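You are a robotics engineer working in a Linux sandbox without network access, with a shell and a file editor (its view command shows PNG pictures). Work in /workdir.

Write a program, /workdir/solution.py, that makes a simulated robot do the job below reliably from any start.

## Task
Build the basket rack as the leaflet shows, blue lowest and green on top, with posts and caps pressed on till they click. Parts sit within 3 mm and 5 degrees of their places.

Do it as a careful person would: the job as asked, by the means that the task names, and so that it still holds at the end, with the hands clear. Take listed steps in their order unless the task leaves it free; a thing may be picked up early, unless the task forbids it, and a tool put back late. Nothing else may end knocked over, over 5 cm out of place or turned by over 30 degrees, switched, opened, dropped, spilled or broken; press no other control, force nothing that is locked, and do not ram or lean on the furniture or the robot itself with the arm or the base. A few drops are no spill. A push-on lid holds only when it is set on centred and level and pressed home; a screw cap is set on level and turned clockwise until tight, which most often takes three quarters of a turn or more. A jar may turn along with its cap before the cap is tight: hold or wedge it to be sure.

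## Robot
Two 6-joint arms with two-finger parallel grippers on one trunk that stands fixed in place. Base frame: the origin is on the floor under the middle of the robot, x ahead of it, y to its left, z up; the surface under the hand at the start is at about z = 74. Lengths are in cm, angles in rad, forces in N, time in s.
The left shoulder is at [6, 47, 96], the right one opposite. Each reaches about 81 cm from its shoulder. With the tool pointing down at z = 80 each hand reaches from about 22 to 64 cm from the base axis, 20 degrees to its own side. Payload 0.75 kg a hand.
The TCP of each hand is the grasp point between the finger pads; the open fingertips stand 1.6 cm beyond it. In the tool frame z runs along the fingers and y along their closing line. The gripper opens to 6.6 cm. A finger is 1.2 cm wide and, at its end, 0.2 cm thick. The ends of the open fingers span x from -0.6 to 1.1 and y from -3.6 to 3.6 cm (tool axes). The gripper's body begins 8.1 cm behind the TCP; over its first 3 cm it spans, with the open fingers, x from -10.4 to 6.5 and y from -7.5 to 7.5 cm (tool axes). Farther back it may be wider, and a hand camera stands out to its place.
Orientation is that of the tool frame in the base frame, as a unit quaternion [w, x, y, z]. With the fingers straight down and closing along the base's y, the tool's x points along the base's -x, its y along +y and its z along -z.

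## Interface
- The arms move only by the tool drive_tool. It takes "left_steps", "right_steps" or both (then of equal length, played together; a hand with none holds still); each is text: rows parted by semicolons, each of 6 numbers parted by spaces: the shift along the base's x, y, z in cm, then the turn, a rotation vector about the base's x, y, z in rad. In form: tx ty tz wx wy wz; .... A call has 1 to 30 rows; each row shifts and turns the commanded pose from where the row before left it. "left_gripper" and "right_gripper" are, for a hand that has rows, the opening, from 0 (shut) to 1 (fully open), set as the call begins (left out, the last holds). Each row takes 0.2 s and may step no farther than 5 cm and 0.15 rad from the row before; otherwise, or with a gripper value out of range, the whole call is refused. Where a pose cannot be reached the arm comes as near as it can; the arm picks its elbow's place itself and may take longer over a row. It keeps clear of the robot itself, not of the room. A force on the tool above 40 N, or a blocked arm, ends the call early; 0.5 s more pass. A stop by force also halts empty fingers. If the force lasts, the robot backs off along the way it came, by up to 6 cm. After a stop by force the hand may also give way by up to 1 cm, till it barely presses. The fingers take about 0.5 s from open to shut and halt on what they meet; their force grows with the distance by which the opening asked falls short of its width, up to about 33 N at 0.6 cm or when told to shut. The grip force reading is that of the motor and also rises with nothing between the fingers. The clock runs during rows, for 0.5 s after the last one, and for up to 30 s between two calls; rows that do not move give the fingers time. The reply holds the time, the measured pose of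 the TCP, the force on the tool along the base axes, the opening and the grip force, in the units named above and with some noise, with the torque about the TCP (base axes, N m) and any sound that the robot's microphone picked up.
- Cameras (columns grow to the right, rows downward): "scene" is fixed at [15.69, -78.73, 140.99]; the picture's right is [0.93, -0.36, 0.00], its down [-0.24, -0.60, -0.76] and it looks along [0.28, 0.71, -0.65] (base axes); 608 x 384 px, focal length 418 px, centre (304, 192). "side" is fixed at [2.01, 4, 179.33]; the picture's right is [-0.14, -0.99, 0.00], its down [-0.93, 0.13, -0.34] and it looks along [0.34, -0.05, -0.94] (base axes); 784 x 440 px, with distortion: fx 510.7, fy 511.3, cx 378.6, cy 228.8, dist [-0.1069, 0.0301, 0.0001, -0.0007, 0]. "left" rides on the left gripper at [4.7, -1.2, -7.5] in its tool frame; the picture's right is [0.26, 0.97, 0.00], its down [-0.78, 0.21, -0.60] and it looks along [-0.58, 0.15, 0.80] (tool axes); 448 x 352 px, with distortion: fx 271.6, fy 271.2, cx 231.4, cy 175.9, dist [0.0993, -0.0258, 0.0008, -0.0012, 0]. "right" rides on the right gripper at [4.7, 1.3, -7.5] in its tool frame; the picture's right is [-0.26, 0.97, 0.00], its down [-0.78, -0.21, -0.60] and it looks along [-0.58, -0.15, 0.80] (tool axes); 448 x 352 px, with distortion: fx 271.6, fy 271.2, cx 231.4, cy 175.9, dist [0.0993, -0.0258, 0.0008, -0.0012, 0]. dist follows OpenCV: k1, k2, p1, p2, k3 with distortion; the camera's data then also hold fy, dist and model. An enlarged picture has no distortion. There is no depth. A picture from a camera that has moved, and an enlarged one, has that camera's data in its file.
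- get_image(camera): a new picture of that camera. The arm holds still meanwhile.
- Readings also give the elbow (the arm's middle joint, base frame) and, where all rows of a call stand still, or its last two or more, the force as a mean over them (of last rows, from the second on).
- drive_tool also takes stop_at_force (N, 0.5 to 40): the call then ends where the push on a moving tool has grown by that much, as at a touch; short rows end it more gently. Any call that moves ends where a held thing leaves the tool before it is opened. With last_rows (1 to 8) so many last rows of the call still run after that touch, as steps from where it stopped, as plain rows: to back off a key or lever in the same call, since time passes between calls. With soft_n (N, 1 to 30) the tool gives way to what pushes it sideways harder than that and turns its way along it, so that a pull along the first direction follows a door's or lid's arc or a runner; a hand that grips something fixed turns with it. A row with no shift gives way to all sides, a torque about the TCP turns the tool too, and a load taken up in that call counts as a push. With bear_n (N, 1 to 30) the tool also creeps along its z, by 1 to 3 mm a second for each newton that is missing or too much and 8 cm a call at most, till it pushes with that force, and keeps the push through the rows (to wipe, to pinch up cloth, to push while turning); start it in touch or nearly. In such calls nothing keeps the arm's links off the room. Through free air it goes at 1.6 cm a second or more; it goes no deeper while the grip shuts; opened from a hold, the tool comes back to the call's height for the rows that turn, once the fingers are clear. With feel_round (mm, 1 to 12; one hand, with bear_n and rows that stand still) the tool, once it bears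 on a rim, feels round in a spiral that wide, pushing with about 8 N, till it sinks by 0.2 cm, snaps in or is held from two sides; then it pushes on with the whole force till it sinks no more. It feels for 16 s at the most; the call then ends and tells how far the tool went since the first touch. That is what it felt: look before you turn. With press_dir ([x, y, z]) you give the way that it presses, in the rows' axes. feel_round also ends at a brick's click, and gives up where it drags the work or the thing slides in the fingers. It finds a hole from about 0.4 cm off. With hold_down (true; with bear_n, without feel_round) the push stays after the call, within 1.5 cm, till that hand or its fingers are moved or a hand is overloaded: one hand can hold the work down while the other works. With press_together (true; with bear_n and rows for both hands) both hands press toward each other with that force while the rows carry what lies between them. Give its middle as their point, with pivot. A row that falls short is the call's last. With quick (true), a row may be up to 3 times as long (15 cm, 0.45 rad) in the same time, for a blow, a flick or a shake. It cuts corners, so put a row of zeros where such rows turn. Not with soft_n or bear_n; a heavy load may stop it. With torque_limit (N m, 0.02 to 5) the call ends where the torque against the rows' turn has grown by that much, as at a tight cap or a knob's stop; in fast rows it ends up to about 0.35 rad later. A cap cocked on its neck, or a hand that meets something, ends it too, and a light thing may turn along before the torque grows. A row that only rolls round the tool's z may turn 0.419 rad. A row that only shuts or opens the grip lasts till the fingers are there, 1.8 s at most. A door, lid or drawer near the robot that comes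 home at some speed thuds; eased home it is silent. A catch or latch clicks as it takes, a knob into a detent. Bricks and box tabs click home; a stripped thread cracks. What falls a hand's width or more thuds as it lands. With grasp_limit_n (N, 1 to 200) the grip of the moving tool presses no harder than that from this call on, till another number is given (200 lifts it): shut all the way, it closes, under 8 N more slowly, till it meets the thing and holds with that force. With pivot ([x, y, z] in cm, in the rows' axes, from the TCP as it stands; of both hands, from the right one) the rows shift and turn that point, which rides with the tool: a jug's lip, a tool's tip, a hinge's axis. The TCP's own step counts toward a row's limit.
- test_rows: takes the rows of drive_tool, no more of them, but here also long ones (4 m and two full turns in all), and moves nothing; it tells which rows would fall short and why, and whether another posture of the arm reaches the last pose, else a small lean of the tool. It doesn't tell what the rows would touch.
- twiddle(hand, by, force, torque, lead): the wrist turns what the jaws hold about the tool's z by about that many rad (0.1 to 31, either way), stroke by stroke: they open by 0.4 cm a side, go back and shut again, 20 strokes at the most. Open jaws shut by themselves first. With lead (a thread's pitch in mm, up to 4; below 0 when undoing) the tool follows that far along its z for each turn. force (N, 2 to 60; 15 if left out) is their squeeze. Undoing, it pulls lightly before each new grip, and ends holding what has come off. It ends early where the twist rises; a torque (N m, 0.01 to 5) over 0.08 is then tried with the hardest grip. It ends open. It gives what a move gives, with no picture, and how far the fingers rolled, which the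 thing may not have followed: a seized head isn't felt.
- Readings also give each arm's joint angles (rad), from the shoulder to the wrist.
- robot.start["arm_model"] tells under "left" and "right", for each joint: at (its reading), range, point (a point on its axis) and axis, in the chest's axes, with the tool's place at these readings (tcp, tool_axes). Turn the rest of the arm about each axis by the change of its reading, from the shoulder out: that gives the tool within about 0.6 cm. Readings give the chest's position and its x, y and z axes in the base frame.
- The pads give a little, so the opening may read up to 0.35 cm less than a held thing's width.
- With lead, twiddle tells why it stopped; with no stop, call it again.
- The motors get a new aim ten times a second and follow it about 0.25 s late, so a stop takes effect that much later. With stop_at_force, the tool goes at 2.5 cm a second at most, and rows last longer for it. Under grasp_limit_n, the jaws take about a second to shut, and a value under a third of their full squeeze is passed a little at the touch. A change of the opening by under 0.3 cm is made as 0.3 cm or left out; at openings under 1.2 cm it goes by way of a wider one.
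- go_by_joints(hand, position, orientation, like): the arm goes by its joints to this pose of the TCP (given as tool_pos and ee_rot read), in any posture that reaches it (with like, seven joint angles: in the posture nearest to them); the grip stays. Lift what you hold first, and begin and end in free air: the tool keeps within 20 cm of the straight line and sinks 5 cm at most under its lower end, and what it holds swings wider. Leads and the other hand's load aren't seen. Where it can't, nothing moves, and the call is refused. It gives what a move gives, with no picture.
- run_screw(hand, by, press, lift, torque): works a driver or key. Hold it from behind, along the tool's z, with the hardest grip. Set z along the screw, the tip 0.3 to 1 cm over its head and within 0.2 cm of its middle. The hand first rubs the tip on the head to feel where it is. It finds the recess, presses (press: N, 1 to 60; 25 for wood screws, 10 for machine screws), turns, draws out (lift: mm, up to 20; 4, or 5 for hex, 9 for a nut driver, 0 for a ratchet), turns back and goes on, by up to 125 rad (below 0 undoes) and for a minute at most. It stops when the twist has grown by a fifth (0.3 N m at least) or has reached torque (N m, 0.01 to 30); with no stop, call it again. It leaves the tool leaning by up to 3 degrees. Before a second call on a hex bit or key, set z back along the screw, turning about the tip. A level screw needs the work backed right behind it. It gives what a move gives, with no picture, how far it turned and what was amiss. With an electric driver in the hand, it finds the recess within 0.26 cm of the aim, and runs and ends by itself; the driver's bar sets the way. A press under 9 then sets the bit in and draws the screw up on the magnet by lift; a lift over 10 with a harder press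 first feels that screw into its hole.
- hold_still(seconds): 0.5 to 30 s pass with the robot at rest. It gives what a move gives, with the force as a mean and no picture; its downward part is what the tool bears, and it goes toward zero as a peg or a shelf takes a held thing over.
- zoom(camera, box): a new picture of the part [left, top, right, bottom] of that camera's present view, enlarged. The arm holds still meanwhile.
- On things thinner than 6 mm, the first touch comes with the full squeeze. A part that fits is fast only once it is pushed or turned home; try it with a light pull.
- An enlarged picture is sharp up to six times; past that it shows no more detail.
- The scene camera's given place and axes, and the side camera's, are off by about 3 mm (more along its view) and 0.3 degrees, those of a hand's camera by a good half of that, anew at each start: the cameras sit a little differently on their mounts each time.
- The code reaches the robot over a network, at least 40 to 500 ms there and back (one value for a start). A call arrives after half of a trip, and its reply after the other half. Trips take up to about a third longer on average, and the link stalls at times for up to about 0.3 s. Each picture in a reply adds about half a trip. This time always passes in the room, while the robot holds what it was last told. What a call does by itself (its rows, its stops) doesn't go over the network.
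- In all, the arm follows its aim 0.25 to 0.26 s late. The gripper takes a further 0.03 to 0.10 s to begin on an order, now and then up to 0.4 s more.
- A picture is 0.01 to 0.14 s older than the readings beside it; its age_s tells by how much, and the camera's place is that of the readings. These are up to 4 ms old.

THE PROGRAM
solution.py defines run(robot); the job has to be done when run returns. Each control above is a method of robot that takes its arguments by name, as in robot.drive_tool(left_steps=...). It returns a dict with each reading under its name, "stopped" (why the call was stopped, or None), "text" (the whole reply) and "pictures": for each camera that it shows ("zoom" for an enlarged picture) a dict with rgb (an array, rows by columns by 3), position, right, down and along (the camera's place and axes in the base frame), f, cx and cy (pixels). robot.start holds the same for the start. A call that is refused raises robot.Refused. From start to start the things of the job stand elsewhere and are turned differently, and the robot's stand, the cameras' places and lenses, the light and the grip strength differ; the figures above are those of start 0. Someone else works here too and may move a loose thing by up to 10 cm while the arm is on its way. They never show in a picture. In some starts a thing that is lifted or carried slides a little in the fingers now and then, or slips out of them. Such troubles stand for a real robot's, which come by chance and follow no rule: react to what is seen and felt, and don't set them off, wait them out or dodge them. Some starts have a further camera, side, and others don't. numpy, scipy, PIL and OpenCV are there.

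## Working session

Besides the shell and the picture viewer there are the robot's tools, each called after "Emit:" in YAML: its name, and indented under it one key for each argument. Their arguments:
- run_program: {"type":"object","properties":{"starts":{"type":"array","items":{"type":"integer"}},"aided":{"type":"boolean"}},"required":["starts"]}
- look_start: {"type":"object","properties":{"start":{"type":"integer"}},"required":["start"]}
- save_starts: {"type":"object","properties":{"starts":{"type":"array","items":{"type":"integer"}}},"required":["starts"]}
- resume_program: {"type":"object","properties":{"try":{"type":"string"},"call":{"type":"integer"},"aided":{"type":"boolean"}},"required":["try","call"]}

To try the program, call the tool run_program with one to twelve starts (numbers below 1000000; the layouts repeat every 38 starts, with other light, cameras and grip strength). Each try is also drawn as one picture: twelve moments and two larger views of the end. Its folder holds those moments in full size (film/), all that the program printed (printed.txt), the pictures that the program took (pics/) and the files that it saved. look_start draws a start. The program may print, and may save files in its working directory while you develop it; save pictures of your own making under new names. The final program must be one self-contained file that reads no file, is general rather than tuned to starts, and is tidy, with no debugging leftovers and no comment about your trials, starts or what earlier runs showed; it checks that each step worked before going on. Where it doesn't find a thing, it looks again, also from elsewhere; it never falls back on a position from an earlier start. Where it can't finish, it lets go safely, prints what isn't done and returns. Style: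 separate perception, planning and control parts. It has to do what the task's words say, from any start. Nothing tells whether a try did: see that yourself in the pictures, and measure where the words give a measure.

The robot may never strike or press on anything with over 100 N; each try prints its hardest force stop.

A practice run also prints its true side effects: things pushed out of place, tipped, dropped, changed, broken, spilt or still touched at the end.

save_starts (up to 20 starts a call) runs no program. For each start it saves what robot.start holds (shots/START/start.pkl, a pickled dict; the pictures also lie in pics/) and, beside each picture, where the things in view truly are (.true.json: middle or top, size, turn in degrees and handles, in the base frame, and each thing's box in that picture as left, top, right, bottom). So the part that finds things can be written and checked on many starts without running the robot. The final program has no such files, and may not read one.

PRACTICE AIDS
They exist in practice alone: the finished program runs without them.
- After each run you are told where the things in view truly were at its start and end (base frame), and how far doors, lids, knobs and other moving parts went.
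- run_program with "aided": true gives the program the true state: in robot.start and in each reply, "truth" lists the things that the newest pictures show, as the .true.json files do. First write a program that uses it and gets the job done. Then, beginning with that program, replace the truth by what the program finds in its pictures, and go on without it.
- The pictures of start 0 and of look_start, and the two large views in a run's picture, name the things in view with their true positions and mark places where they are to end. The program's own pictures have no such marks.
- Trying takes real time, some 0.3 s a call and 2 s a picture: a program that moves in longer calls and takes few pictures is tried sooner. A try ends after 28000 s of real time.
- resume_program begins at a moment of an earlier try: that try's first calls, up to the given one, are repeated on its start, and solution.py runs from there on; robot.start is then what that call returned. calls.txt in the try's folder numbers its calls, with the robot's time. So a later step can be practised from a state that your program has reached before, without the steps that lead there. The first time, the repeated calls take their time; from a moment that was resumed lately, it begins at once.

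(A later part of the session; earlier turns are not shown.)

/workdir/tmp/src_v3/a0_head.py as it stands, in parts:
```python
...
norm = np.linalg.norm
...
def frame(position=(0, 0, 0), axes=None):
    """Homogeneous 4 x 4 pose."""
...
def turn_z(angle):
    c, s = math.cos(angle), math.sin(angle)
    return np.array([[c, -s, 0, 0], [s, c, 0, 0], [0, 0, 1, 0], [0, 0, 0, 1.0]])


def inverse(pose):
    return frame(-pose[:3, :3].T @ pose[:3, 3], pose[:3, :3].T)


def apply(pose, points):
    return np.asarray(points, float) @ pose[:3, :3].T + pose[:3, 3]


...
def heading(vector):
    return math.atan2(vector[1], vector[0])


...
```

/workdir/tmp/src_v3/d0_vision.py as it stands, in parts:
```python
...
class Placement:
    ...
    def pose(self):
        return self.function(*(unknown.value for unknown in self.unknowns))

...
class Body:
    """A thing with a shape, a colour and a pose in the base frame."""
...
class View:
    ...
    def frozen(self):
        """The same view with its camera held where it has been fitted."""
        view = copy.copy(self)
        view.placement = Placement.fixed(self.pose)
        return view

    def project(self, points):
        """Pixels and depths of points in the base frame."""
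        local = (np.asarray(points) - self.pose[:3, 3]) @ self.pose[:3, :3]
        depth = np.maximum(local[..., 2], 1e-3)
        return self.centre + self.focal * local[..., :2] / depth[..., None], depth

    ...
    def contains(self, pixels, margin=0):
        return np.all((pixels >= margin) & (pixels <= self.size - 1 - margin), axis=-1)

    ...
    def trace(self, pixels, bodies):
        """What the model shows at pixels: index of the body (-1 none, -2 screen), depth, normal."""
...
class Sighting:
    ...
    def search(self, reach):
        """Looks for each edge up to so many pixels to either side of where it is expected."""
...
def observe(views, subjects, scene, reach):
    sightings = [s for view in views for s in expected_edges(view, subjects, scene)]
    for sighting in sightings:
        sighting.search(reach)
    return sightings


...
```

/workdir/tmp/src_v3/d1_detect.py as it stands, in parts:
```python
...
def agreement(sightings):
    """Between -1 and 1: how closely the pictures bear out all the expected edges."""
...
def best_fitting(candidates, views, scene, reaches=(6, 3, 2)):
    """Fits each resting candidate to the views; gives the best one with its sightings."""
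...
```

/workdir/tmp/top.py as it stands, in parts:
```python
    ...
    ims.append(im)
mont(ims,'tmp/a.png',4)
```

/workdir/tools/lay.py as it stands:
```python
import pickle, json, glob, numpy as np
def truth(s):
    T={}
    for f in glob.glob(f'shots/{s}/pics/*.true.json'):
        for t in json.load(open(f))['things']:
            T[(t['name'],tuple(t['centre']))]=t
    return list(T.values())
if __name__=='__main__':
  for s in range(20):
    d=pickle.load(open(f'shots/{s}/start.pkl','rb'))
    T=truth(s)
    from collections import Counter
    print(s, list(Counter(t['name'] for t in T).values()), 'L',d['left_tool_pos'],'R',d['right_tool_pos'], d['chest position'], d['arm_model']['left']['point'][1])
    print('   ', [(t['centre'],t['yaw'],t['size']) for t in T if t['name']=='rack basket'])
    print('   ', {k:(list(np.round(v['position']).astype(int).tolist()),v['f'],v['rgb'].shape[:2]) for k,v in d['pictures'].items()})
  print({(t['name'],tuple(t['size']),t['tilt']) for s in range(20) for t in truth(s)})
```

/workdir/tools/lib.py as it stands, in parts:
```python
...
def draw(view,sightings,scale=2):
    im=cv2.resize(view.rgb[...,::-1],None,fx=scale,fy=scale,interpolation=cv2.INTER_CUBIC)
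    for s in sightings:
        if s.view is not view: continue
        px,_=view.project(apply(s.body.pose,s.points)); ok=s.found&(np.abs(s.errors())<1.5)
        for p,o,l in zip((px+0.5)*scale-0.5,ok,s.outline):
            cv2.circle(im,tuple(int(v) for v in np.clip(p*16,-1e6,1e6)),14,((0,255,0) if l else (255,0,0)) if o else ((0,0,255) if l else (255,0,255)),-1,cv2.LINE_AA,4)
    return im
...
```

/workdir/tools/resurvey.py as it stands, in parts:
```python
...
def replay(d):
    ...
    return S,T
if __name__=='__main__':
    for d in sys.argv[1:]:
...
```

```bash
cd /workdir && cat tools/lib.py && cat src/c0_shapes.py | sed -n 1,80p && python tools/resurvey.py runs/015_start3
```

```text
import sys, glob, pickle, time
sys.path[:0]=['/workdir/tools']
for _f in sorted(glob.glob('/workdir/src/*.py')): exec(compile(open(_f).read(),_f,'exec'))
from mont import mont
np.set_printoptions(precision=3, suppress=True, linewidth=170)
def true_bodies(T):
    B=[]; cols=['blue','pink','green']
    for t in T:
        kind=t['name'].split()[-1]
        col=cols.pop(0) if kind=='basket' else 'white' if kind in('post','cap') else 'yellow'
        P=turn_z(np.radians(t['yaw']))
        c=np.array(t['centre'],float)
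        if kind=='post': c[2]=75.05; P=frame(c)@P@turn_y(np.pi/2)@frame((0,0,-4.1))
        else: c[2]=74; P=frame(c)@P
        B.append(Body(kind,col,P))
    return B
def draw(view,sightings,scale=2):
    im=cv2.resize(view.rgb[...,::-1],None,fx=scale,fy=scale,interpolation=cv2.INTER_CUBIC)
    for s in sightings:
        if s.view is not view: continue
        px,_=view.project(apply(s.body.pose,s.points)); ok=s.found&(np.abs(s.errors())<1.5)
        for p,o,l in zip((px+0.5)*scale-0.5,ok,s.outline):
            cv2.circle(im,tuple(int(v) for v in np.clip(p*16,-1e6,1e6)),14,((0,255,0) if l else (255,0,0)) if o else ((0,0,255) if l else (255,0,255)),-1,cv2.LINE_AA,4)
    return im
def undist(p):
    p=dict(p)
    if 'dist' in p:
        K=np.array([[p['f'],0,p['cx']-.5],[0,p['fy'],p['cy']-.5],[0,0,1]]); K2=K.copy(); K2[1,1]=K[0,0]
        p['rgb']=cv2.undistort(p['rgb'],K,np.array(p['dist'],float),None,K2)
    return p


# =============================================================================
# Shapes
# =============================================================================

BLOCK_EDGES = np.array([(i, i | bit) for bit in (1, 2, 4) for i in range(8) if not i & bit])
BLOCK_FACES = [[i for i in range(8) if bool(i & bit) == side]
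               for bit in (1, 2, 4) for side in (False, True)]


def block(xs, ys, zs):
    """The eight corners of a box."""
    return np.array(list(itertools.product(xs, ys, zs)), float)


def taper(near, far):
    """The eight corners of a solid between two rectangles, each given as (xs, ys, z)."""
    return np.array([(end[0][i], end[1][j], end[2])
                     for i in (0, 1) for j in (0, 1) for end in (near, far)], float)


class Shape:
    """A union of convex solids.

    blocks: six-sided solids by their corners; cones: (x, y, z0, z1, r0, r1)
    about an upright axis; domes: (x, y, z0, z1, r), half an ellipsoid.
    """

    def __init__(self, blocks=(), cones=(), domes=()):
        self.blocks = np.array(blocks, float).reshape(-1, 8, 3)
        self.cones = np.array(cones, float).reshape(-1, 6)
        self.domes = np.array(domes, float).reshape(-1, 5)
        faces = self.blocks[:, BLOCK_FACES]
        normals = unit(np.cross(faces[:, :, 3] - faces[:, :, 0], faces[:, :, 2] - faces[:, :, 1]))
        outward = faces.mean(2) - self.blocks.mean(1)[:, None]
        self.normals = normals * np.sign((normals * outward).sum(-1, keepdims=True))
        self.offsets = (self.normals * faces.mean(2)).sum(-1)
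        # Round solids as (x, y, z0, z1, a, b, c) with radius^2 = a z^2 + 2 b z + c.
        rounds, boxes = [], list(self.blocks)
        for x, y, z0, z1, r0, r1 in self.cones:
            slope, r = (r1 - r0) / (z1 - z0), max(r0, r1)
            base = r0 - slope * z0
            rounds.append((x, y, z0, z1, slope ** 2, slope * base, base ** 2))
            boxes.append(block((x - r, x + r), (y - r, y + r), (z0, z1)))
        for x, y, z0, z1, r in self.domes:
            k = (r / (z1 - z0)) ** 2
            rounds.append((x, y, z0, z1, -k, k * z0, r * r - k * z0 * z0))
            boxes.append(block((x - r, x + r), (y - r, y + r), (z0, z1)))
        self.rounds = np.array(rounds, float).reshape(-1, 7)
        self.lows, self.highs = np.min(boxes, axis=1), np.max(boxes, axis=1)
        self.corners = block(*zip(self.lows.min(0), self.highs.max(0)))
        self.middle = self.corners.mean(0)
        self.radius = norm(self.corners[0] - self.middle)
        self._creases = {}
        ring = np.array([turn_z(angle)[:3, 0] for angle in np.arange(12) * math.pi / 6])
        vertices = [self.blocks.reshape(-1, 3)]
        for x, y, z0, z1, r0, r1 in self.cones:
            vertices += [(x, y, z0) + r0 * ring, (x, y, z1) + r1 * ring]
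        for x, y, z0, z1, r in self.domes:
            vertices += [(x, y, z0 + 0.7 * (z1 - z0)) + 0.71 * r * ring, [(x, y, z1)]]
        self.vertices = np.vstack(vertices)

    def creases(self, spacing):
        """Points along the sharp edges, and the edges' directions there."""
        level = round(2 * math.log2(spacing))
        if level not in self._creases:
            spacing = 2 ** (level / 2)
            points, tangents = [], []
            for start, end in self.blocks[:, BLOCK_EDGES].reshape(-1, 2, 3):
                count = max(1, round(norm(end - start) / spacing))
                points.append(start + np.outer((np.arange(count) + 0.5) / count, end - start))
                tangents.append(np.tile(unit(end - start), (count, 1)))
            rings = {(x, y, z, r) for x, y, z0, z1, r0, r1 in self.cones
                     for z, r in ((z0, r0), (z1, r1))}
            for x, y, z, r in sorted(rings):
                angles = np.linspace(0, 2 * math.pi, max(10, round(6.3 * r / spacing)), False)
                radial = np.stack([np.cos(angles), np.sin(angles), 0 * angles], 1)
                points.append((x, y, z) + r * radial)
                tangents.append(np.cross(UP, radial))
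015_start3 2.5s 18 turned [] postponed 0 dropped [] not found ['post(35,-40)'] [] maxerr 0.46
```

```bash
cd /workdir && cat > tmp/t_flip.py <<'EOF'
import sys
exec(open('/workdir/tools/resurvey.py').read().split("if __name__")[0])
for d in sys.argv[1:]:
    S,T=replay(d)
    views=[v.frozen() for v in S.views]; out=[]
    for b in S.bodies:
        if b.kind!='post': continue
        t=min((t for t in T if t.kind=='post'),key=lambda t:norm(t.middle-b.middle))
        scene=[o for o in S.bodies if o is not b]
        seen = sorted(observe(views, [b], scene, 6), key=lambda s: -s.found[s.outline].sum())
        r=[]
        for z in (None,4.1,3.5):
            P=b.pose
            if z: piv=frame(apply(b.pose,(0,0,z))); P=piv@turn_z(np.pi)@inverse(piv)@P
            c,s=best_fitting([Body('post','white',P)],[s.view for s in seen[:4]],scene)
            r.append(agreement(s))
        ok=b.pose[:3,2]@t.pose[:3,2]>0
        out.append('%s%.2f/%.2f/%.2f'%('' if ok else 'WRONG ',*r))
    print('    ',' '.join(out))
EOF
python tmp/t_flip.py runs/015_start3 runs/015_start1 runs/015_start18 runs/015_start8; grep -n "check_on\|pick \|fit_held\|refit" runs/015_start3/trace.txt | sed -n 1,40p | cut -c1-200
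```

```text
015_start3 2.3s 18 turned [] postponed 0 dropped [] not found ['post(35,-40)'] [] maxerr 0.46
     0.74/0.28/0.15 0.65/0.13/0.17 0.71/0.09/0.16 0.79/0.35/0.27 0.72/0.35/0.25 0.82/0.26/0.25 0.79/0.31/0.35 WRONG 0.37/0.21/0.66
015_start1 2.5s 18 turned [] postponed 0 dropped ['cap(23,29)', 'post(79,-56)', 'post(67,9)'] not found [] [] maxerr 0.48
     0.73/0.25/0.14 0.84/0.52/0.25 0.79/0.37/0.22 0.78/0.25/0.30 0.78/0.18/0.39 0.81/0.33/0.22 0.72/0.24/0.30 0.81/0.32/0.22
015_start18 2.5s 18 turned ['post(26,-34)', 'post(29,-39)'] postponed 0 dropped [] not found [] [] maxerr 0.27
     0.72/0.26/0.23 0.81/0.39/0.29 0.81/0.36/0.39 0.70/0.11/0.21 0.70/0.13/0.15 0.79/0.35/0.61 WRONG 0.64/0.25/0.14 0.73/0.14/0.19
015_start8 2.6s 18 turned [] postponed 0 dropped ['cap(37,41)'] not found [] [] maxerr 0.64
     0.81/0.35/0.39 0.89/0.37/0.28 0.89/0.25/0.29 0.77/0.25/0.29 0.85/0.31/0.28 0.83/0.31/0.22 0.86/0.34/0.26 0.66/0.14/0.15
5:[42 82s c9] pick T[0.3 right w0.3 sk0.0 <divider(34.3,-0.3,76.0) 0.2 p[34. -1. 77.] z[-0.1  0.2 -1. ] q[0.9 0.8 1.3 0.3 0.9 1.9] o2.1> -> <0 0.0 p[ 48. -42.  77.] z[-0.3  0.  -1. ] q[0.1 0.7 1.5 0. 
6:[46 91s c9]    check_on divider(34.3,-0.4,76.0)
13:[58 108s c10]    check_on divider(48.3,-41.5,76.0)
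15:[58 108s c10] pick T[2.4 left w2.1 sk0.0 <post(34.2,10.6,75.0) 0.0 p[34. 11. 76.] z[-0.  0. -1.] q[-0.9  0.7  1.6 -0.   0.8 -0.2] o3.9000000000000004> -> <0 1.5 p[41. 29. 76.] z[ 0.  0. -1.] q[-0.5
16:[62 117s c10]    check_on post(34.1,10.7,75.0)
24:[75 135s c11]    check_on post(40.4,28.9,75.1)
25:[75 135s c11] pick T[0.8 left w0.3 sk0.0 <blue(55.3,0.7,76.8) 0.7 p[48.  1. 77.] z[ 0.1 -0.2 -1. ] q[-0.8  1.   0.9 -0.1  1.   0.3] o2.1> -> <0 0.1 p[30.  6. 77.] z[-0.  -0.3 -1. ] q[-1.   0.6  1.7
26:[79 140s c11]    check_on blue(55.2,0.7,76.8)
35:[93 158s c11]    check_on blue(35.9,1.5,76.8)
38:[93 158s c12] pick T[1.0 right w2.1 sk0.0 <post(35.6,-41.1,75.0) 0.5 p[ 36. -42.  76.] z[-0.1  0.5 -0.9] q[-0.1  0.5  2.2  0.7  0.8 -2.5] o3.9000000000000004> -> <0 0.2 p[43. -9. 83.] z[-0.2  0.9 -
39:[98 169s c12]    check_on post(35.7,-41.3,75.0)
43:[107 183s c14]    fit_held [0.74 0.98] scene:0.05/40 right:0.29/127 side:0.17/30 slid [ 0.5  0.   1.   1.4 -2.6  2.6] rack [ 0.4 -1.2 -0.2  1.9]
49:[115 191s c15]    fit_held [0.73 0.98] scene:0.00/48 right:0.25/124 side:0.16/31 slid [ 0.1  0.  -0.1 -0.1 -0.7 -0.1] rack [ 0.6 -0.5 -0.1 20.1]
55:[122 199s c17]    fit_held [0.74 0.97] scene:0.00/48 right:0.25/126 side:0.13/31 slid [ 0.   0.  -0.1 -0.1  0.6 -0.3] rack [-1.4 -2.9 -0.1 59.4]
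61:[129 207s c18]    fit_held [0.74 0.98] scene:0.00/51 right:0.23/124 side:0.13/30 slid [ 0.  -0.   0.2 -0.6 -5.6 -1.1] rack [ 0.   0.1  0.  16.3]
70:[139 219s c20]    fit_held [0.71 0.98] scene:0.00/49 right:0.22/123 side:0.17/30 slid [ 0.   0.  -0.1 -0.8 -0.1 -1.5] rack [-0.8 -1.8  0.  43. ]
76:[147 228s c21]    fit_held [0.74 0.98] scene:0.02/51 right:0.17/129 side:0.11/28 slid [ 0.  -0.  -0.1  0.4 -0.8  0.7] rack [ 0.3 -0.1 -0.1  9. ]
82:[154 235s c22]    fit_held [0.74 0.97] scene:0.00/54 right:0.19/129 side:0.14/28 slid [ 0.1 -0.   0.1 -0.3 -7.2 -0.7] rack [0.  0.2 0.  8. ]
88:[161 242s c24]    fit_held [0.73 0.98] scene:0.00/53 right:0.22/125 side:0.17/29 slid [-0.   0.1 -0.1  0.4  1.7  0.8] rack [-0.1 -0.1  0.2  2.4]
98:[173 260s c26]    fit_held [0.70 0.94] scene:0.09/44 right:0.43/87 left:0.66/83 slid [ 0.   0.  -0.  -0.9 -4.2 -1.7] rack [-0.3  0.1  0.1 -1.4]
104:[182 269s c27]    fit_held [0.71 0.91] scene:0.00/55 right:0.26/120 left:0.46/81 slid [ 0.1 -0.  -0.1  0.4 -3.9  0.8] rack [ 0.1  0.2 -0.2 11.3]
110:[190 277s c29]    fit_held [0.71 0.93] scene:0.00/53 right:0.26/120 left:0.57/83 slid [ 0.   0.  -0.   0.4 -4.3  0.9] rack [ 0.1  0.5 -0.1 17.6]
116:[198 285s c30]    fit_held [0.74 0.92] scene:0.04/56 right:0.35/119 left:0.45/85 slid [ 0.  -0.  -0.  -0.1 -9.5 -0.2] rack [ 0.1  0.2 -0.   4.7]
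125:[209 297s c32]    fit_held [0.70 0.95] scene:0.00/47 right:0.37/92 left:0.51/84 slid [ 0.1  0.  -0.1 -0.5 -3.9 -1.1] rack [-0.  -0.2  0.1  3.1]
131:[218 306s c33]    fit_held [0.75 0.92] scene:0.02/56 right:0.30/120 left:0.44/85 slid [ 0.   0.  -0.   0.2 -2.3  0.4] rack [-0.1 -0.  -0.   3.7]
137:[227 315s c35]    fit_held [0.75 0.93] scene:0.00/57 right:0.36/121 left:0.47/85 slid [ 0.  -0.   0.1 -0.4 -4.1 -0.9] rack [-0.2  0.1  0.1  1.3]
143:[236 324s c36]    fit_held [0.73 0.93] scene:0.00/51 right:0.31/123 left:0.41/83 slid [ 0.   0.  -0.  -0.1  0.5 -0.1] rack [ 0.  -0.1 -0.2  0.5]
152:[247 336s c38]    fit_held [0.69 0.95] scene:0.04/52 right:0.41/96 left:0.55/83 slid [-0.   0.  -0.   0.2 -0.5  0.5] rack [ 0.1 -0.1 -0.  -2.8]
158:[256 346s c39]    fit_held [0.72 0.93] scene:0.00/53 right:0.29/123 left:0.48/83 slid [ 0.1 -0.  -0.   0.1 -1.4  0.2] rack [ 0.3 -0.   0.1  6. ]
164:[264 354s c41]    fit_held [0.75 0.91] scene:0.00/58 right:0.38/121 left:0.48/85 slid [-0.  -0.   0.   0.1 -0.6  0.2] rack [-1.6 -3.4  0.1 46.7]
170:[272 362s c42]    fit_held [0.73 0.91] scene:0.02/56 right:0.29/124 left:0.35/84 slid [ 0.1  0.  -0.  -0.5 -1.3 -0.9] rack [ 0.4  0.1 -0.1 11.4]
179:[283 374s c44]    fit_held [0.70 0.93] scene:0.18/51 right:0.58/104 left:0.60/84 slid [ 0.  -0.  -0.   0.1 -2.7  0.2] rack [-0.6 -0.4  0.3  6.4]
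185:[292 383s c45]    fit_held [0.74 0.91] scene:0.00/57 right:0.30/120 left:0.53/85 slid [ 0.  -0.  -0.1 -0.4 -2.5 -0.9] rack [ 0.2  0.1 -0.4 12.4]
191:[300 391s c47]    fit_held [0.75 0.91] scene:0.00/54 right:0.25/95 left:0.33/82 slid [ 0.   0.   0.   0.3 -1.   0.7] rack [-0.4 -1.   0.2 27.9]
197:[308 399s c48]    fit_held [0.73 0.90] scene:0.03/58 right:0.40/120 left:0.48/85 slid [ 0.  -0.  -0.  -0.  -4.8 -0. ] rack [-1.  -3.3 -0.  54.1]
214:[329 432s c49]    check_on post(35.8,-41.2,75.0)
220:[339 448s c49]    refit cap(29.8,-12.1,75.2) [0.63 30]
223:[339 448s c49] pick T[1.3 right w2.1 sk0.0 <post(35.8,-41.2,75.0) 1.1 p[ 36. -42.  76.] z[-0.1  0.6 -0.8] q[-0.2  0.6  2.1  0.8  1.  -2.7] o3.9000000000000004> -> <0 0.2 p[44. -6. 84.] z[ 0.7 -0.3
224:[343 453s c49]    check_on post(35.8,-41.3,75.0)
228:[352 466s c50]    fit_held [0.52 0.99] scene:0.04/51 right:0.11/121 side:0.00/11 slid [-0.5 -0.3  1.7 -1.5 -2.1 -1.9] rack [ 0.1 -2.   1.8 -1. ]
```

```bash
cd /workdir && cat > tmp/t_flip2.py <<'EOF'
import sys
exec(open('/workdir/tools/resurvey.py').read().split("if __name__")[0])
S,T=replay('runs/015_start18')
for b in S.bodies:
    if b.kind=='post':
        t=min((t for t in T if t.kind=='post'),key=lambda t:norm(t.middle-b.middle))
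        print(b.middle,np.degrees(heading(b.pose[:3,2])).round(),t.middle,np.degrees(heading(t.pose[:3,2])).round())
print([t for t in truth(18) if 'post' in t['name']])
ims=[]
for v in S.views:
    px,dep=v.project(np.array([27.5,-36.5,75]))
    if v.contains(px,30):
        r=int(8*v.focal/dep); im=draw(v,S.sightings,3); x,y=(px*3).astype(int)
        im=cv2.copyMakeBorder(im,600,600,600,600,0)[600+y-3*r:600+y+3*r,600+x-3*r:600+x+3*r]; ims.append(cv2.resize(im,(330,330)))
cv2.imwrite('tmp/a.png',np.hstack(ims[:4]))
EOF
python tmp/t_flip2.py
```

```text
015_start18 2.7s 18 turned ['post(26,-34)', 'post(29,-39)'] postponed 0 dropped [] not found [] [] maxerr 0.27
[ 64.365 -10.043  75.05 ] 119.0 [ 64.2  -10.    75.05] 119.0
[ 43.994 -45.485  75.05 ] 99.0 [ 43.8  -45.3   75.05] 98.0
[33.426 35.195 75.05 ] 11.0 [33.4  35.2  75.05] 11.0
[32.076 16.195 75.05 ] -40.0 [32.   16.2  75.05] -40.0
[26.551 28.6   75.05 ] 142.0 [26.4  28.6  75.05] 142.0
[ 26.397 -33.698  75.05 ] 106.0 [ 26.3  -33.6   75.05] 16.0
[ 29.084 -39.46   75.05 ] 175.0 [ 28.9  -39.4   75.05] -95.0
[36.439 26.758 75.05 ] -59.0 [36.4  26.7  75.05] -59.0
[{'name': 'rack post', 'centre': [26.4, 28.6, 75.0], 'size': [2.1, 2.1, 8.2], 'yaw': 142.0, 'tilt': 90, 'foot_top_z': [74.0, 76.1], 'box': [360, -7, 421, 28]}, {'name': 'rack post', 'centre': [33.4, 35.2, 75.0], 'size': [2.1, 2.1, 8.2], 'yaw': 11.0, 'tilt': 90, 'foot_top_z': [74.0, 76.1], 'box': [394, 35, 446, 110]}, {'name': 'rack post', 'centre': [36.4, 26.7, 75.0], 'size': [2.1, 2.1, 8.2], 'yaw': -59.0, 'tilt': 90, 'foot_top_z': [74.0, 76.1], 'box': [304, 64, 378, 98]}, {'name': 'rack post', 'centre': [32.0, 16.2, 75.0], 'size': [2.1, 2.1, 8.2], 'yaw': -40.0, 'tilt': 90, 'foot_top_z': [74.0, 76.1], 'box': [237, -4, 311, 46]}, {'name': 'rack post', 'centre':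 [64.2, -10.0, 75.0], 'size': [2.1, 2.1, 8.2], 'yaw': 119.0, 'tilt': 90, 'foot_top_z': [74.0, 76.1]}, {'name': 'rack post', 'centre': [28.9, -39.4, 75.0], 'size': [2.1, 2.1, 8.2], 'yaw': -95.0, 'tilt': 90, 'foot_top_z': [73.8, 76.3]}, {'name': 'rack post', 'centre': [26.3, -33.6, 75.0], 'size': [2.1, 2.1, 8.2], 'yaw': 16.0, 'tilt': 90, 'foot_top_z': [73.8, 76.3]}, {'name': 'rack post', 'centre': [43.8, -45.3, 75.0], 'size': [2.1, 2.1, 8.2], 'yaw': 98.0, 'tilt': 90, 'foot_top_z': [74.0, 76.1]}]
```

View /workdir/tmp/a.png

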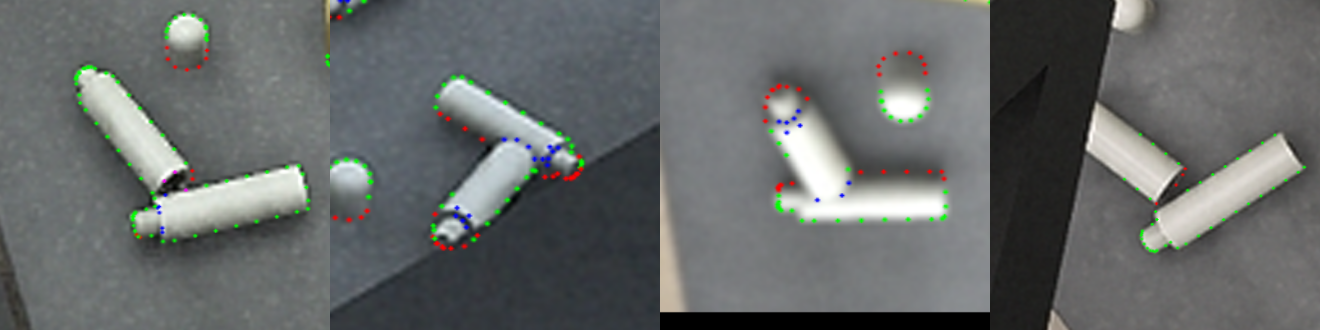

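```bash
cd /workdir && for s in 8 9; do echo "== $s"; grep -B9 "press False" runs/015_start$s/trace.txt | grep -B2 -A6 " F10 " | cut -c1-130; done; cat > tmp/t_press.py <<'EOF'
import re,glob,collections,numpy as np
R=[]
for d in sorted(glob.glob('/workdir/runs/015_*')):
    cur=[]
    for l in open(d+'/trace.txt'):
        m=re.search(r'nudge \[(.*?)\] F(\d+) \[(.*?)\]',l)
        if m and int(m[2])>6: cur.append((np.array(m[1].split(),float),int(m[2]),np.array(m[3].split(),float)))
        if 'press ' in l and cur: R.append((d[-7:],'True' in l,cur)); cur=[]
for F in (10,17,23,28,33):
    X=[c for r in R for c in r[2] if c[1]==F]; Y=[c for r in R for c in (r[2][:-1] if r[1] else r[2]) if c[1]==F]
    lat=[np.hypot(*c[0][:2]) for c in X]; rot=[np.linalg.norm(c[0][3:5]) for c in X]
    print(F,len(X),'lat mm',np.percentile(lat,[50,90,100]).round(1),'tilt',np.percentile(rot,[50,90,100]).round(),'Fz unsnapped',np.percentile([c[2][2] for c in Y],[0,10,50,90,100]) if Y else '')
for k in sorted({r[0] for r in R}): print(k,[(r[2][-1][1],int(r[2][-1][2][2])) for r in R if r[0]==k])
EOF
python tmp/t_press.py
```

```text
== 8
[583 893s c35]    nudge [-0.2  0.   1.1  9.1 -4.8  3.3] F0 [ 3. 11.  4.]
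[583 893s c35]    lower 0.11
[584 895s c35]    nudge [ 0.  -0.1  0.8  3.  -1.6 -3.5] F10 [ 2.  9. 10.]
[585 896s c35]    nudge [ 0.1 -0.4  0.9  6.5 -3.1  4.7] F17 [ 1.  6. 13.]
[586 898s c35]    nudge [ 0.3 -0.   0.8 -6.4 -0.  -2.7] F23 [-5. -8. 16.]
[587 899s c35]    nudge [ 0.1 -0.5  1.  -0.9 -1.6  4.5] F28 [ 2.  8. 22.]
[588 900s c35]    nudge [-0.1 -0.5  1.   1.7 -1.7 -0.3] F33 [-1.  0. 19.]
[589 902s c35]    nudge [ 0.3  1.3  2.1 14.3 -1.4 -0.6] F0 [-1. -2. -3.]
[589 902s c35]    press False
== 9
[593 730s c40]    nudge [ 0.4 -0.9  1.6  1.4  1.3  3.4] F0 [-3.  3.  1.]
[593 730s c40]    lower 0.16
[594 731s c40]    nudge [ 0.4 -0.1  0.7 -1.  -0.9 -0.2] F10 [ 1. -2. 13.]
[595 732s c40]    nudge [ 0.6 -0.1  0.8 -4.1 -1.1  3.8] F17 [-0.  1. 17.]
[596 734s c40]    nudge [ 0.3  0.3  0.2 -1.4  0.2  2.2] F23 [ 3. -3. 25.]
[597 735s c40]    nudge [ 0.5  0.3  0.9 -3.8 -3.1  0.3] F28 [ 4. -4. 33.]
[598 736s c40]    nudge [ 0.3  0.5  1.1  0.8 -3.8 -0.2] F33 [-1.  5. 23.]
[599 738s c40]    nudge [ 1.2 -2.3  3.   4.4 -0.3 -4. ] F0 [-5.  9. -3.]
[599 738s c40]    press False
10 129 lat mm [0.4 0.9 1.8] tilt [ 5.  9. 13.] Fz unsnapped [ 2. 10. 13. 16. 21.]
17 116 lat mm [0.5 1.  2.3] tilt [ 5.  9. 14.] Fz unsnapped [ 4. 12. 17. 20. 22.]
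23 55 lat mm [0.4 1.  2.3] tilt [ 6.  9. 14.] Fz unsnapped [ 8.  12.8 21.  24.2 26. ]
28 15 lat mm [0.6 0.7 1.2] tilt [ 3.  8. 10.] Fz unsnapped [22.  23.1 27.5 31.9 33. ]
33 2 lat mm [0.5 0.6 0.6] tilt [3. 4. 4.] Fz unsnapped [19.  19.4 21.  22.6 23. ]
_start1 [(23, 23), (28, 30), (23, 21), (17, 18), (23, 21), (10, 15), (17, 18), (17, 19), (23, 17), (17, 20), (10, 18), (23, 13)]
_start2 [(23, 23), (17, 18), (17, 20), (23, 24), (23, 24), (23, 20), (17, 17), (17, 17), (10, 21), (28, 19), (23, 16), (23, 14)]
_start3 [(23, 23)]
_start4 [(23, 21), (17, 17), (23, 25), (23, 25), (17, 19), (23, 20), (10, 16), (23, 23), (10, 16), (17, 14), (17, 22), (10, 20)]
_start5 [(23, 24), (23, 20), (17, 21), (23, 23), (23, 24), (17, 19), (28, 20), (23, 24), (10, 15), (17, 23), (17, 12), (10, 16)]
_start6 [(17, 20), (17, 20), (17, 21), (17, 16), (23, 19), (28, 26), (23, 24), (23, 20), (17, 20), (17, 14), (17, 15), (17, 14)]
_start7 [(17, 16), (23, 23), (17, 19), (17, 19), (23, 21), (17, 19), (10, 12), (28, 28), (17, 22), (23, 17), (28, 22), (17, 18)]
_start8 [(23, 21), (23, 23), (23, 23), (17, 19), (28, 23), (17, 16), (17, 19), (17, 19), (17, 23), (28, 23), (17, 23), (33, 19), (17, 25)]
_start9 [(17, 17), (17, 17), (17, 16), (28, 23), (17, 17), (17, 17), (17, 18), (28, 26), (33, 23), (17, 21), (17, 17), (17, 20), (10, 18)]
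start10 [(17, 19), (23, 20), (23, 22), (28, 28), (28, 22), (23, 20), (17, 17), (17, 16), (17, 22), (17, 18), (10, 16), (17, 23)]
start11 [(10, 12), (17, 18), (23, 23), (23, 23), (10, 12), (17, 18), (17, 19), (23, 20), (17, 23), (23, 15), (23, 17), (28, 22)]
start18 [(17, 18), (23, 23), (17, 22), (17, 18), (17, 17), (17, 20)]
```

```bash
cd /workdir && for s in 8 9; do echo "== $s"; grep -B26 -A42 "press False" runs/015_start$s/trace.txt | grep -v "nudge\|lower\|watch\|refit\|strays" | awk '/cap/{f=1} f' | head -24 | cut -c1-250; done
```

```text
== 8
[461 701s c28] pick T[1.0 left w2.1 sk0.0 <cap(42.3,21.2,75.2) 0.1 p[43. 21. 76.] z[-0.5  0.  -0.9] q[-0.5  0.9  1.2 -0.2  1.5 -0.4] o3.9000000000000004> -> <0 0.7 p[ 44.   8. 103.] z[ 0.5 -0.1 -0.9] q[-0.9  0.4  1.2  0.3  1.2  2.4] o3.90000000000000
[465 711s c28]    check_on cap(42.4,21.1,75.2)
[468 716s c28]    grip 1.98
[469 718s c28] seat_held <0 0.7 p[ 44.   8. 103.] z[ 0.5 -0.1 -0.9] q[-0.9  0.4  1.2  0.3  1.2  2.4] o3.9000000000000004> [-9.4  6.4 27.5]
[474 726s c28]    fit_held [0.89 0.98] scene:1.00/21 left:0.85/54 slid [ 0.1 -1.2  0.1 -1.  -3.1 -0.7] rack [ 0.9  0.9  0.2 -1.6]
[474 726s c28]    seated_tool err mm/mrad [ -3.6  -0.3  30.  -17.   -5.9  -3.6]
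[479 731s c28]    fit_held [0.94 0.97] scene:1.00/20 left:0.92/52 slid [ 0.   0.  -0.   0.4 -1.5  0.2] rack [ 0.1  0.1 -0.1  0.1]
[479 731s c28]    seated_tool err mm/mrad [ 1.   0.5 16.3  0.5  2.8  1.4]
[490 748s c28]   REPLY None ['heard: snap']
[491 750s c28]    press True
[492 752s c28]    grip 3.87
[493 753s c28] mount
[493 753s c29] pick T[1.0 right w2.1 sk0.0 <cap(49.6,-46.2,75.2) 0.0 p[ 50. -46.  76.] z[-0.5 -0.1 -0.9] q[ 0.1  0.9  1.2 -0.1  1.5 -0.2] o3.9000000000000004> -> <0 0.7 p[ 45. -12. 103.] z[-0.2  0.4 -0.9] q[0.6 0.6 0.9 0.5 1.6 1.7] o3.900000000000000
[497 763s c29]    check_on cap(49.6,-46.3,75.2)
[502 771s c29]    grip 2.00
[503 773s c29] seat_held <0 0.7 p[ 45. -12. 103.] z[-0.2  0.4 -0.9] q[0.6 0.6 0.9 0.5 1.6 1.7] o3.9000000000000004> [ 9.4  6.4 27.5]
[508 778s c31]    fit_held [0.70 0.95] right:0.05/39 side:0.25/8 slid [  0.3   0.    0.7  -0.1 193.2  -0. ] rack [  0.1  -1.9  -0.7 -10.4]
[508 778s c31]    seated_tool err mm/mrad [ -0.7   2.1  27.2 167.2  94.9  -3.8]
--
[557 852s c34] pick T[0.6 right w2.1 sk0.0 <cap(43.5,-16.4,75.2) 0.2 p[ 44. -17.  76.] z[-0.1  0.4 -0.9] q[0.5 0.7 1.7 0.7 0.8 1.3] o3.9000000000000004> -> <0 0.2 p[ 31. -11. 103.] z[ 0.3 -0.3 -0.9] q[ 1.2  0.4  1.2 -0.5  1.7 -1.2] o3.900000000000000
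[560 859s c34]    check_on cap(43.5,-16.4,75.2)
[564 865s c34]    grip 1.99
[565 867s c34] seat_held <0 0.2 p[ 31. -11. 103.] z[ 0.3 -0.3 -0.9] q[ 1.2  0.4  1.2 -0.5  1.7 -1.2] o3.9000000000000004> [ 9.4 -6.4 27.5]
[571 877s c34]    fit_held [0.89 0.99] scene:1.00/24 right:0.83/63 side:1.00/15 slid [-0.9  1.   0.3 -0.1 -8.6  0.1] rack [ 0.4 -1.8 -0.8 -4.7]
== 9
[540 670s c38] pick T[1.1 left w2.1 sk0.0 <cap(31.4,24.4,75.2) 0.0 p[32. 24. 76.] z[-0.4  0.2 -0.9] q[-0.7  0.7  1.7 -0.1  1.2 -0.1] o3.9000000000000004> -> <0 0.8 p[ 44.  11. 103.] z[ 0.5 -0.1 -0.9] q[-0.9  0.3  1.3  0.3  1.1  2.5] o3.90000000000000
[544 680s c38]    check_on cap(31.4,24.4,75.2)
[547 684s c38]    grip 1.96
[548 686s c38] seat_held <0 0.8 p[ 44.  11. 103.] z[ 0.5 -0.1 -0.9] q[-0.9  0.3  1.3  0.3  1.1  2.5] o3.9000000000000004> [ 9.4 -6.4 27.5]
[553 693s c38]    fit_held [0.86 0.99] left:0.92/52 side:0.71/24 slid [ 0.  -1.2 -0.6  0.4 -2.3  0. ] rack [ 0.7  1.4  0.3 -2.4]
[553 693s c38]    seated_tool err mm/mrad [-1.1 -1.  29.5 -6.6  6.5 -2.8]
[561 699s c38]    fit_held [0.96 0.98] left:0.96/52 side:0.96/23 slid [ 0.1 -0.1 -0.2  0.7 -1.4  0.4] rack [0.  0.1 0.1 0.2]
[561 699s c38]    seated_tool err mm/mrad [ 0.2  0.4 17.5 -6.3  1.9  1.6]
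[570 707s c39]    fit_held [0.92 0.99] left:1.00/52 side:0.75/24 slid [-0.   0.   0.   0.7 -2.1  0.4] rack [ 0.1 -0.4  0.1 -1.4]
[570 707s c39]    seated_tool err mm/mrad [  1.5  -1.2  32.9 -18.9 -12.1   3.9]
[578 714s c39]    fit_held [0.95 0.98] left:0.94/52 side:0.95/22 slid [ 1.   0.1 -3.2  0.8 -4.8  0.5] rack [-0.4  0.2 -0.2  0.3]
[578 714s c39]    seated_tool err mm/mrad [-1.3  0.6 21.1 -0.1  5.9  2.3]
[583 717s c39]    fit_held [0.97 0.99] left:0.96/49 side:1.00/21 slid [-0.   0.   0.   0.2 -3.6  0.1] rack [ 0.1 -0.1 -0.1  0. ]
[583 717s c40]    seated_tool err mm/mrad [-0.7  1.  16.6 -1.5  8.4  0.1]
[599 738s c40]    press False
[599 738s c40] SETBACK in seat_held the cap doesn't click
[599 738s c40] PRINT Setback: the cap doesn't click
[599 738s c40] free_hands
[605 746s c40] set_down <cap(44.7,10.2,109.5) 0.0 p[32. 24. 76.] z[-0.4  0.2 -0.9] q[-0.7  0.7  1.7 -0.1  1.2 -0.1] o3.9000000000000004>
[610 758s c40]    grip 3.89
[613 759s c40]    check_on cap(31.6,24.2,75.2)
[613 759s c40] take_stock
[613 759s c40] views_of [38.07  1.39 99.91] 1.00
[618 765s c40] views_of [44.5  10.62 74.  ] 1.00
```

```bash
cd /workdir && awk -F'[][ ]' '$2>=508 && $2<=600' runs/015_start8/trace.txt | grep -v "nudge" | cut -c1-170 | head -40; echo; grep -h "fit_held" runs/015_start*/trace.txt | python -c "
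import sys,re,numpy as np
for l in sys.stdin:
    s=np.array(re.search(r'slid \[(.*?)\]',l)[1].split(),float)
    if np.abs(s[:3]).max()>2.5 or np.abs(s[3:]).max()>80: print(l.strip()[:150])
" | head -40
```

```text
[508 778s c31]    fit_held [0.70 0.95] right:0.05/39 side:0.25/8 slid [  0.3   0.    0.7  -0.1 193.2  -0. ] rack [  0.1  -1.9  -0.7 -10.4]
[508 778s c31]    seated_tool err mm/mrad [ -0.7   2.1  27.2 167.2  94.9  -3.8]
[513 784s c33]    fit_held [0.68 0.94] right:0.30/46 slid [ 0.2  0.1 -0.3  0.2 -1.   0.1] rack [-0.4 -0.1  0.2 -0.4]
[513 784s c33]    seated_tool err mm/mrad [ 0.9  0.8 16.   1.1 -2.2 -0.6]
[519 796s c33]    lower -0.09
[522 801s c33]    lower 0.24
[526 806s c33]   REPLY None ['heard: snap']
[527 808s c33]    press True
[528 809s c33]    grip 3.90
[529 811s c33] mount
[529 811s c33] pick T[0.9 left w2.1 sk0.0 <cap(61.9,15.3,75.2) 0.4 p[62. 16. 76.] z[ 0.3 -0.6 -0.8] q[-0.4  1.   1.1 -0.9  0.7 -1.7] o3.9000000000000004> -> <0 0.2 p[ 32.
[534 820s c33]    check_on cap(61.8,15.4,75.2)
[538 827s c33]    grip 1.95
[539 829s c33] seat_held <0 0.2 p[ 32.   8. 103.] z[-0.5 -0.4 -0.8] q[-0.7  0.4  1.3 -0.7  1.6 -1.4] o3.9000000000000004> [-9.4 -6.4 27.5]
[544 834s c33]    fit_held [0.98 0.94] scene:1.00/28 left:0.95/42 side:1.00/20 slid [-1.4  0.6  1.5  0.7 -4.6  0.7] rack [3.  0.7 0.9 5.2]
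[544 834s c33]    seated_tool err mm/mrad [-1.9  0.6 23.3  3.6 -8.8  2.7]
[549 838s c34]    fit_held [0.92 0.94] scene:1.00/28 left:0.85/46 side:1.00/19 slid [-0.  -0.1 -0.1  2.9  3.   2.5] rack [ 0.3 -0.3  0.1  0. ]
[549 838s c34]    seated_tool err mm/mrad [-0.1  0.4 16.5 -6.9  0.7 -1.8]
[551 843s c34]    lower -0.12
[552 844s c34]    lower 0.04
[554 847s c34]   REPLY None ['heard: snap']
[555 849s c34]    press True
[556 850s c34]    grip 3.85
[557 852s c34] mount
[557 852s c34] pick T[0.6 right w2.1 sk0.0 <cap(43.5,-16.4,75.2) 0.2 p[ 44. -17.  76.] z[-0.1  0.4 -0.9] q[0.5 0.7 1.7 0.7 0.8 1.3] o3.9000000000000004> -> <0 0.2 p[ 31. 
[560 859s c34]    check_on cap(43.5,-16.4,75.2)
[564 865s c34]    grip 1.99
[565 867s c34] seat_held <0 0.2 p[ 31. -11. 103.] z[ 0.3 -0.3 -0.9] q[ 1.2  0.4  1.2 -0.5  1.7 -1.2] o3.9000000000000004> [ 9.4 -6.4 27.5]
[571 877s c34]    fit_held [0.89 0.99] scene:1.00/24 right:0.83/63 side:1.00/15 slid [-0.9  1.   0.3 -0.1 -8.6  0.1] rack [ 0.4 -1.8 -0.8 -4.7]
[571 877s c34]    seated_tool err mm/mrad [ 0.7  2.6 27.3 11.7  3.  -4.8]
[577 883s c35]    fit_held [0.93 1.00] scene:1.00/23 right:0.89/63 side:1.00/15 slid [ 0.1  0.1 -0.3  2.2 -2.6  1.2] rack [ 0.  -0.2  0.3 -0.3]
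[577 883s c35]    seated_tool err mm/mrad [ 1.  -0.5 15.   4.6 -4.2 -2.5]
[582 892s c35]    lower 0.02
[583 893s c35]    lower 0.11
[589 902s c35]    press False
[589 902s c35] SETBACK in seat_held the cap doesn't click
[589 902s c35] PRINT Setback: the cap doesn't click
[589 902s c35] free_hands
[594 909s c35] set_down <cap(31.9,-11.2,103.2) 0.2 p[ 44. -17.  76.] z[-0.1  0.4 -0.9] q[0.5 0.7 1.7 0.7 0.8 1.3] o3.9000000000000004>
[599 923s c35]    lower 0.08

[685 904s c48]    fit_held [0.94 0.99] scene:0.89/74 right:0.95/84 left:0.93/75 side:1.00/29 slid [ 0.   2.9  1.7 -3.5 71.5 -5.1] rack [ 1.4  2.1  1.9
[770 992s c52]    fit_held [0.95 0.91] scene:0.95/58 right:0.95/107 left:0.93/148 side:1.00/52 slid [-0.2  1.1  4.8 -3.4 21.7 -6.8] rack [0.5 0.6 0.4 
[790 1040s c48]    fit_held [0.87 0.96] scene:1.00/100 right:0.64/104 left:0.91/138 side:1.00/30 slid [-0.6 -3.   0.2 -0.9  3.4 -8.1] rack [ 0.2  0.9 
[230 380s c16]    fit_held [0.96 0.98] scene:0.98/58 left:0.88/50 side:1.00/69 slid [ -0.5  -0.1   3.6  -0.  239.2  -0.2] rack [ 2.4  1.9 -0.2  7.9]
[293 467s c19]    fit_held [0.87 0.98] scene:0.70/54 right:0.97/80 slid [-0.4  0.7  1.1 -0.6 92.6 -2.3] rack [-0.2 -0.4  0.2  1.5]
[339 532s c20]    fit_held [0.98 0.96] scene:0.95/61 left:0.98/87 side:1.00/67 slid [-0.6  3.   0.2  2.5  4.1 13.4] rack [ 0.6  0.5 -0.5 -2.9]
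[541 923s c34]    fit_held [0.64 0.98] right:0.03/32 slid [  1.6   0.6  -0.5  -0.5 200.3  -0.1] rack [-0.2 -0.1  0.  -2.3]
[549 935s c35]    fit_held [0.86 0.97] right:0.86/63 slid [  -1.1    0.    -0.7   -0.2 -200.    -0.1] rack [-0.2  0.2 -0.3 -0.1]
[557 946s c37]    fit_held [0.72 0.98] right:0.03/33 slid [  1.1  -0.    0.4   0.2 197.5   0.1] rack [ 0.3 -0.2  0.9 -0. ]
[565 958s c37]    fit_held [0.87 0.98] right:0.87/61 slid [  -1.     0.    -0.8   -0.2 -199.3   -0.1] rack [-0.1  0.  -1.1  0. ]
[579 978s c39]    fit_held [0.68 0.98] right:0.11/35 slid [-2.2 -0.6  5.8  0.1  0.6 -0.3] rack [ 0.4 -0.1  0.4  2.8]
[898 1096s c134]    fit_held [0.49 0.97] scene:0.04/46 right:0.09/86 side:0.00/12 slid [-3.1  0.4  4.   4.9 11.3  5.8] rack [-0.1 -1.1  0.6  1. ]
[577 949s c33]    fit_held [0.67 0.99] scene:0.40/10 right:0.23/48 slid [  0.5   1.3   0.9   1.1 193.7   0.5] rack [ 0.1 -0.8 -0.3  0.2]
[585 961s c34]    fit_held [0.78 1.00] scene:0.85/13 right:0.61/51 slid [  -0.     0.3   -1.2    0.9 -198.8    0.4] rack [ 0.1  0.1  0.1 -0. ]
[597 979s c38]    fit_held [0.71 0.99] scene:0.44/9 right:0.21/48 left:0.42/12 slid [  0.4  -0.2   0.8  -0.5 184.2  -0.2] rack [-0.2  0.1 -0.  -0.3]
[903 1429s c58]    fit_held [0.68 0.96] scene:0.03/61 right:0.22/170 left:0.10/60 slid [   0.1   -0.6   -1.1 -194.2    7.1   -5.5] rack [ 0.9 -0.2 -1.
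[908 1437s c58]    fit_held [0.88 0.95] scene:0.95/80 right:0.80/137 left:0.98/55 side:0.95/21 slid [ -0.2   0.6   1.9 158.4   0.4   2.1] rack [-0.   
[508 778s c31]    fit_held [0.70 0.95] right:0.05/39 side:0.25/8 slid [  0.3   0.    0.7  -0.1 193.2  -0. ] rack [  0.1  -1.9  -0.7 -10.4]
[824 1194s c49]    fit_held [0.96 0.93] scene:0.98/112 right:0.95/119 left:0.96/69 slid [-0.1 -0.   6.  -2.  11.3 -0.2] rack [0.7 1.2 0.  5.2]
[578 714s c39]    fit_held [0.95 0.98] left:0.94/52 side:0.95/22 slid [ 1.   0.1 -3.2  0.8 -4.8  0.5] rack [-0.4  0.2 -0.2  0.3]
[820 1023s c51]    fit_held [0.94 0.93] scene:0.99/90 right:0.95/116 left:0.89/94 side:0.89/54 slid [ 1.  -0.7  4.6  2.7  3.  -5.4] rack [ 0.7 -0.2  0
[829 1030s c55]    fit_held [0.42 0.94] scene:0.34/76 right:0.02/89 left:0.10/78 side:0.11/63 slid [ -0.3   1.5  -4.  119.4   7.7  17.4] rack [-0.9  1
[834 1036s c59]    fit_held [0.43 0.97] scene:0.45/62 right:0.30/83 left:0.17/80 side:0.00/107 slid [  0.    1.4  -3.  184.1  -7.4  16.5] rack [ 0.2 -
[839 1042s c62]    fit_held [0.38 0.98] scene:0.41/61 right:0.15/84 left:0.10/83 side:0.05/107 slid [  0.1   1.6  -3.8 148.4 -10.4  16.4] rack [-0.3  
```

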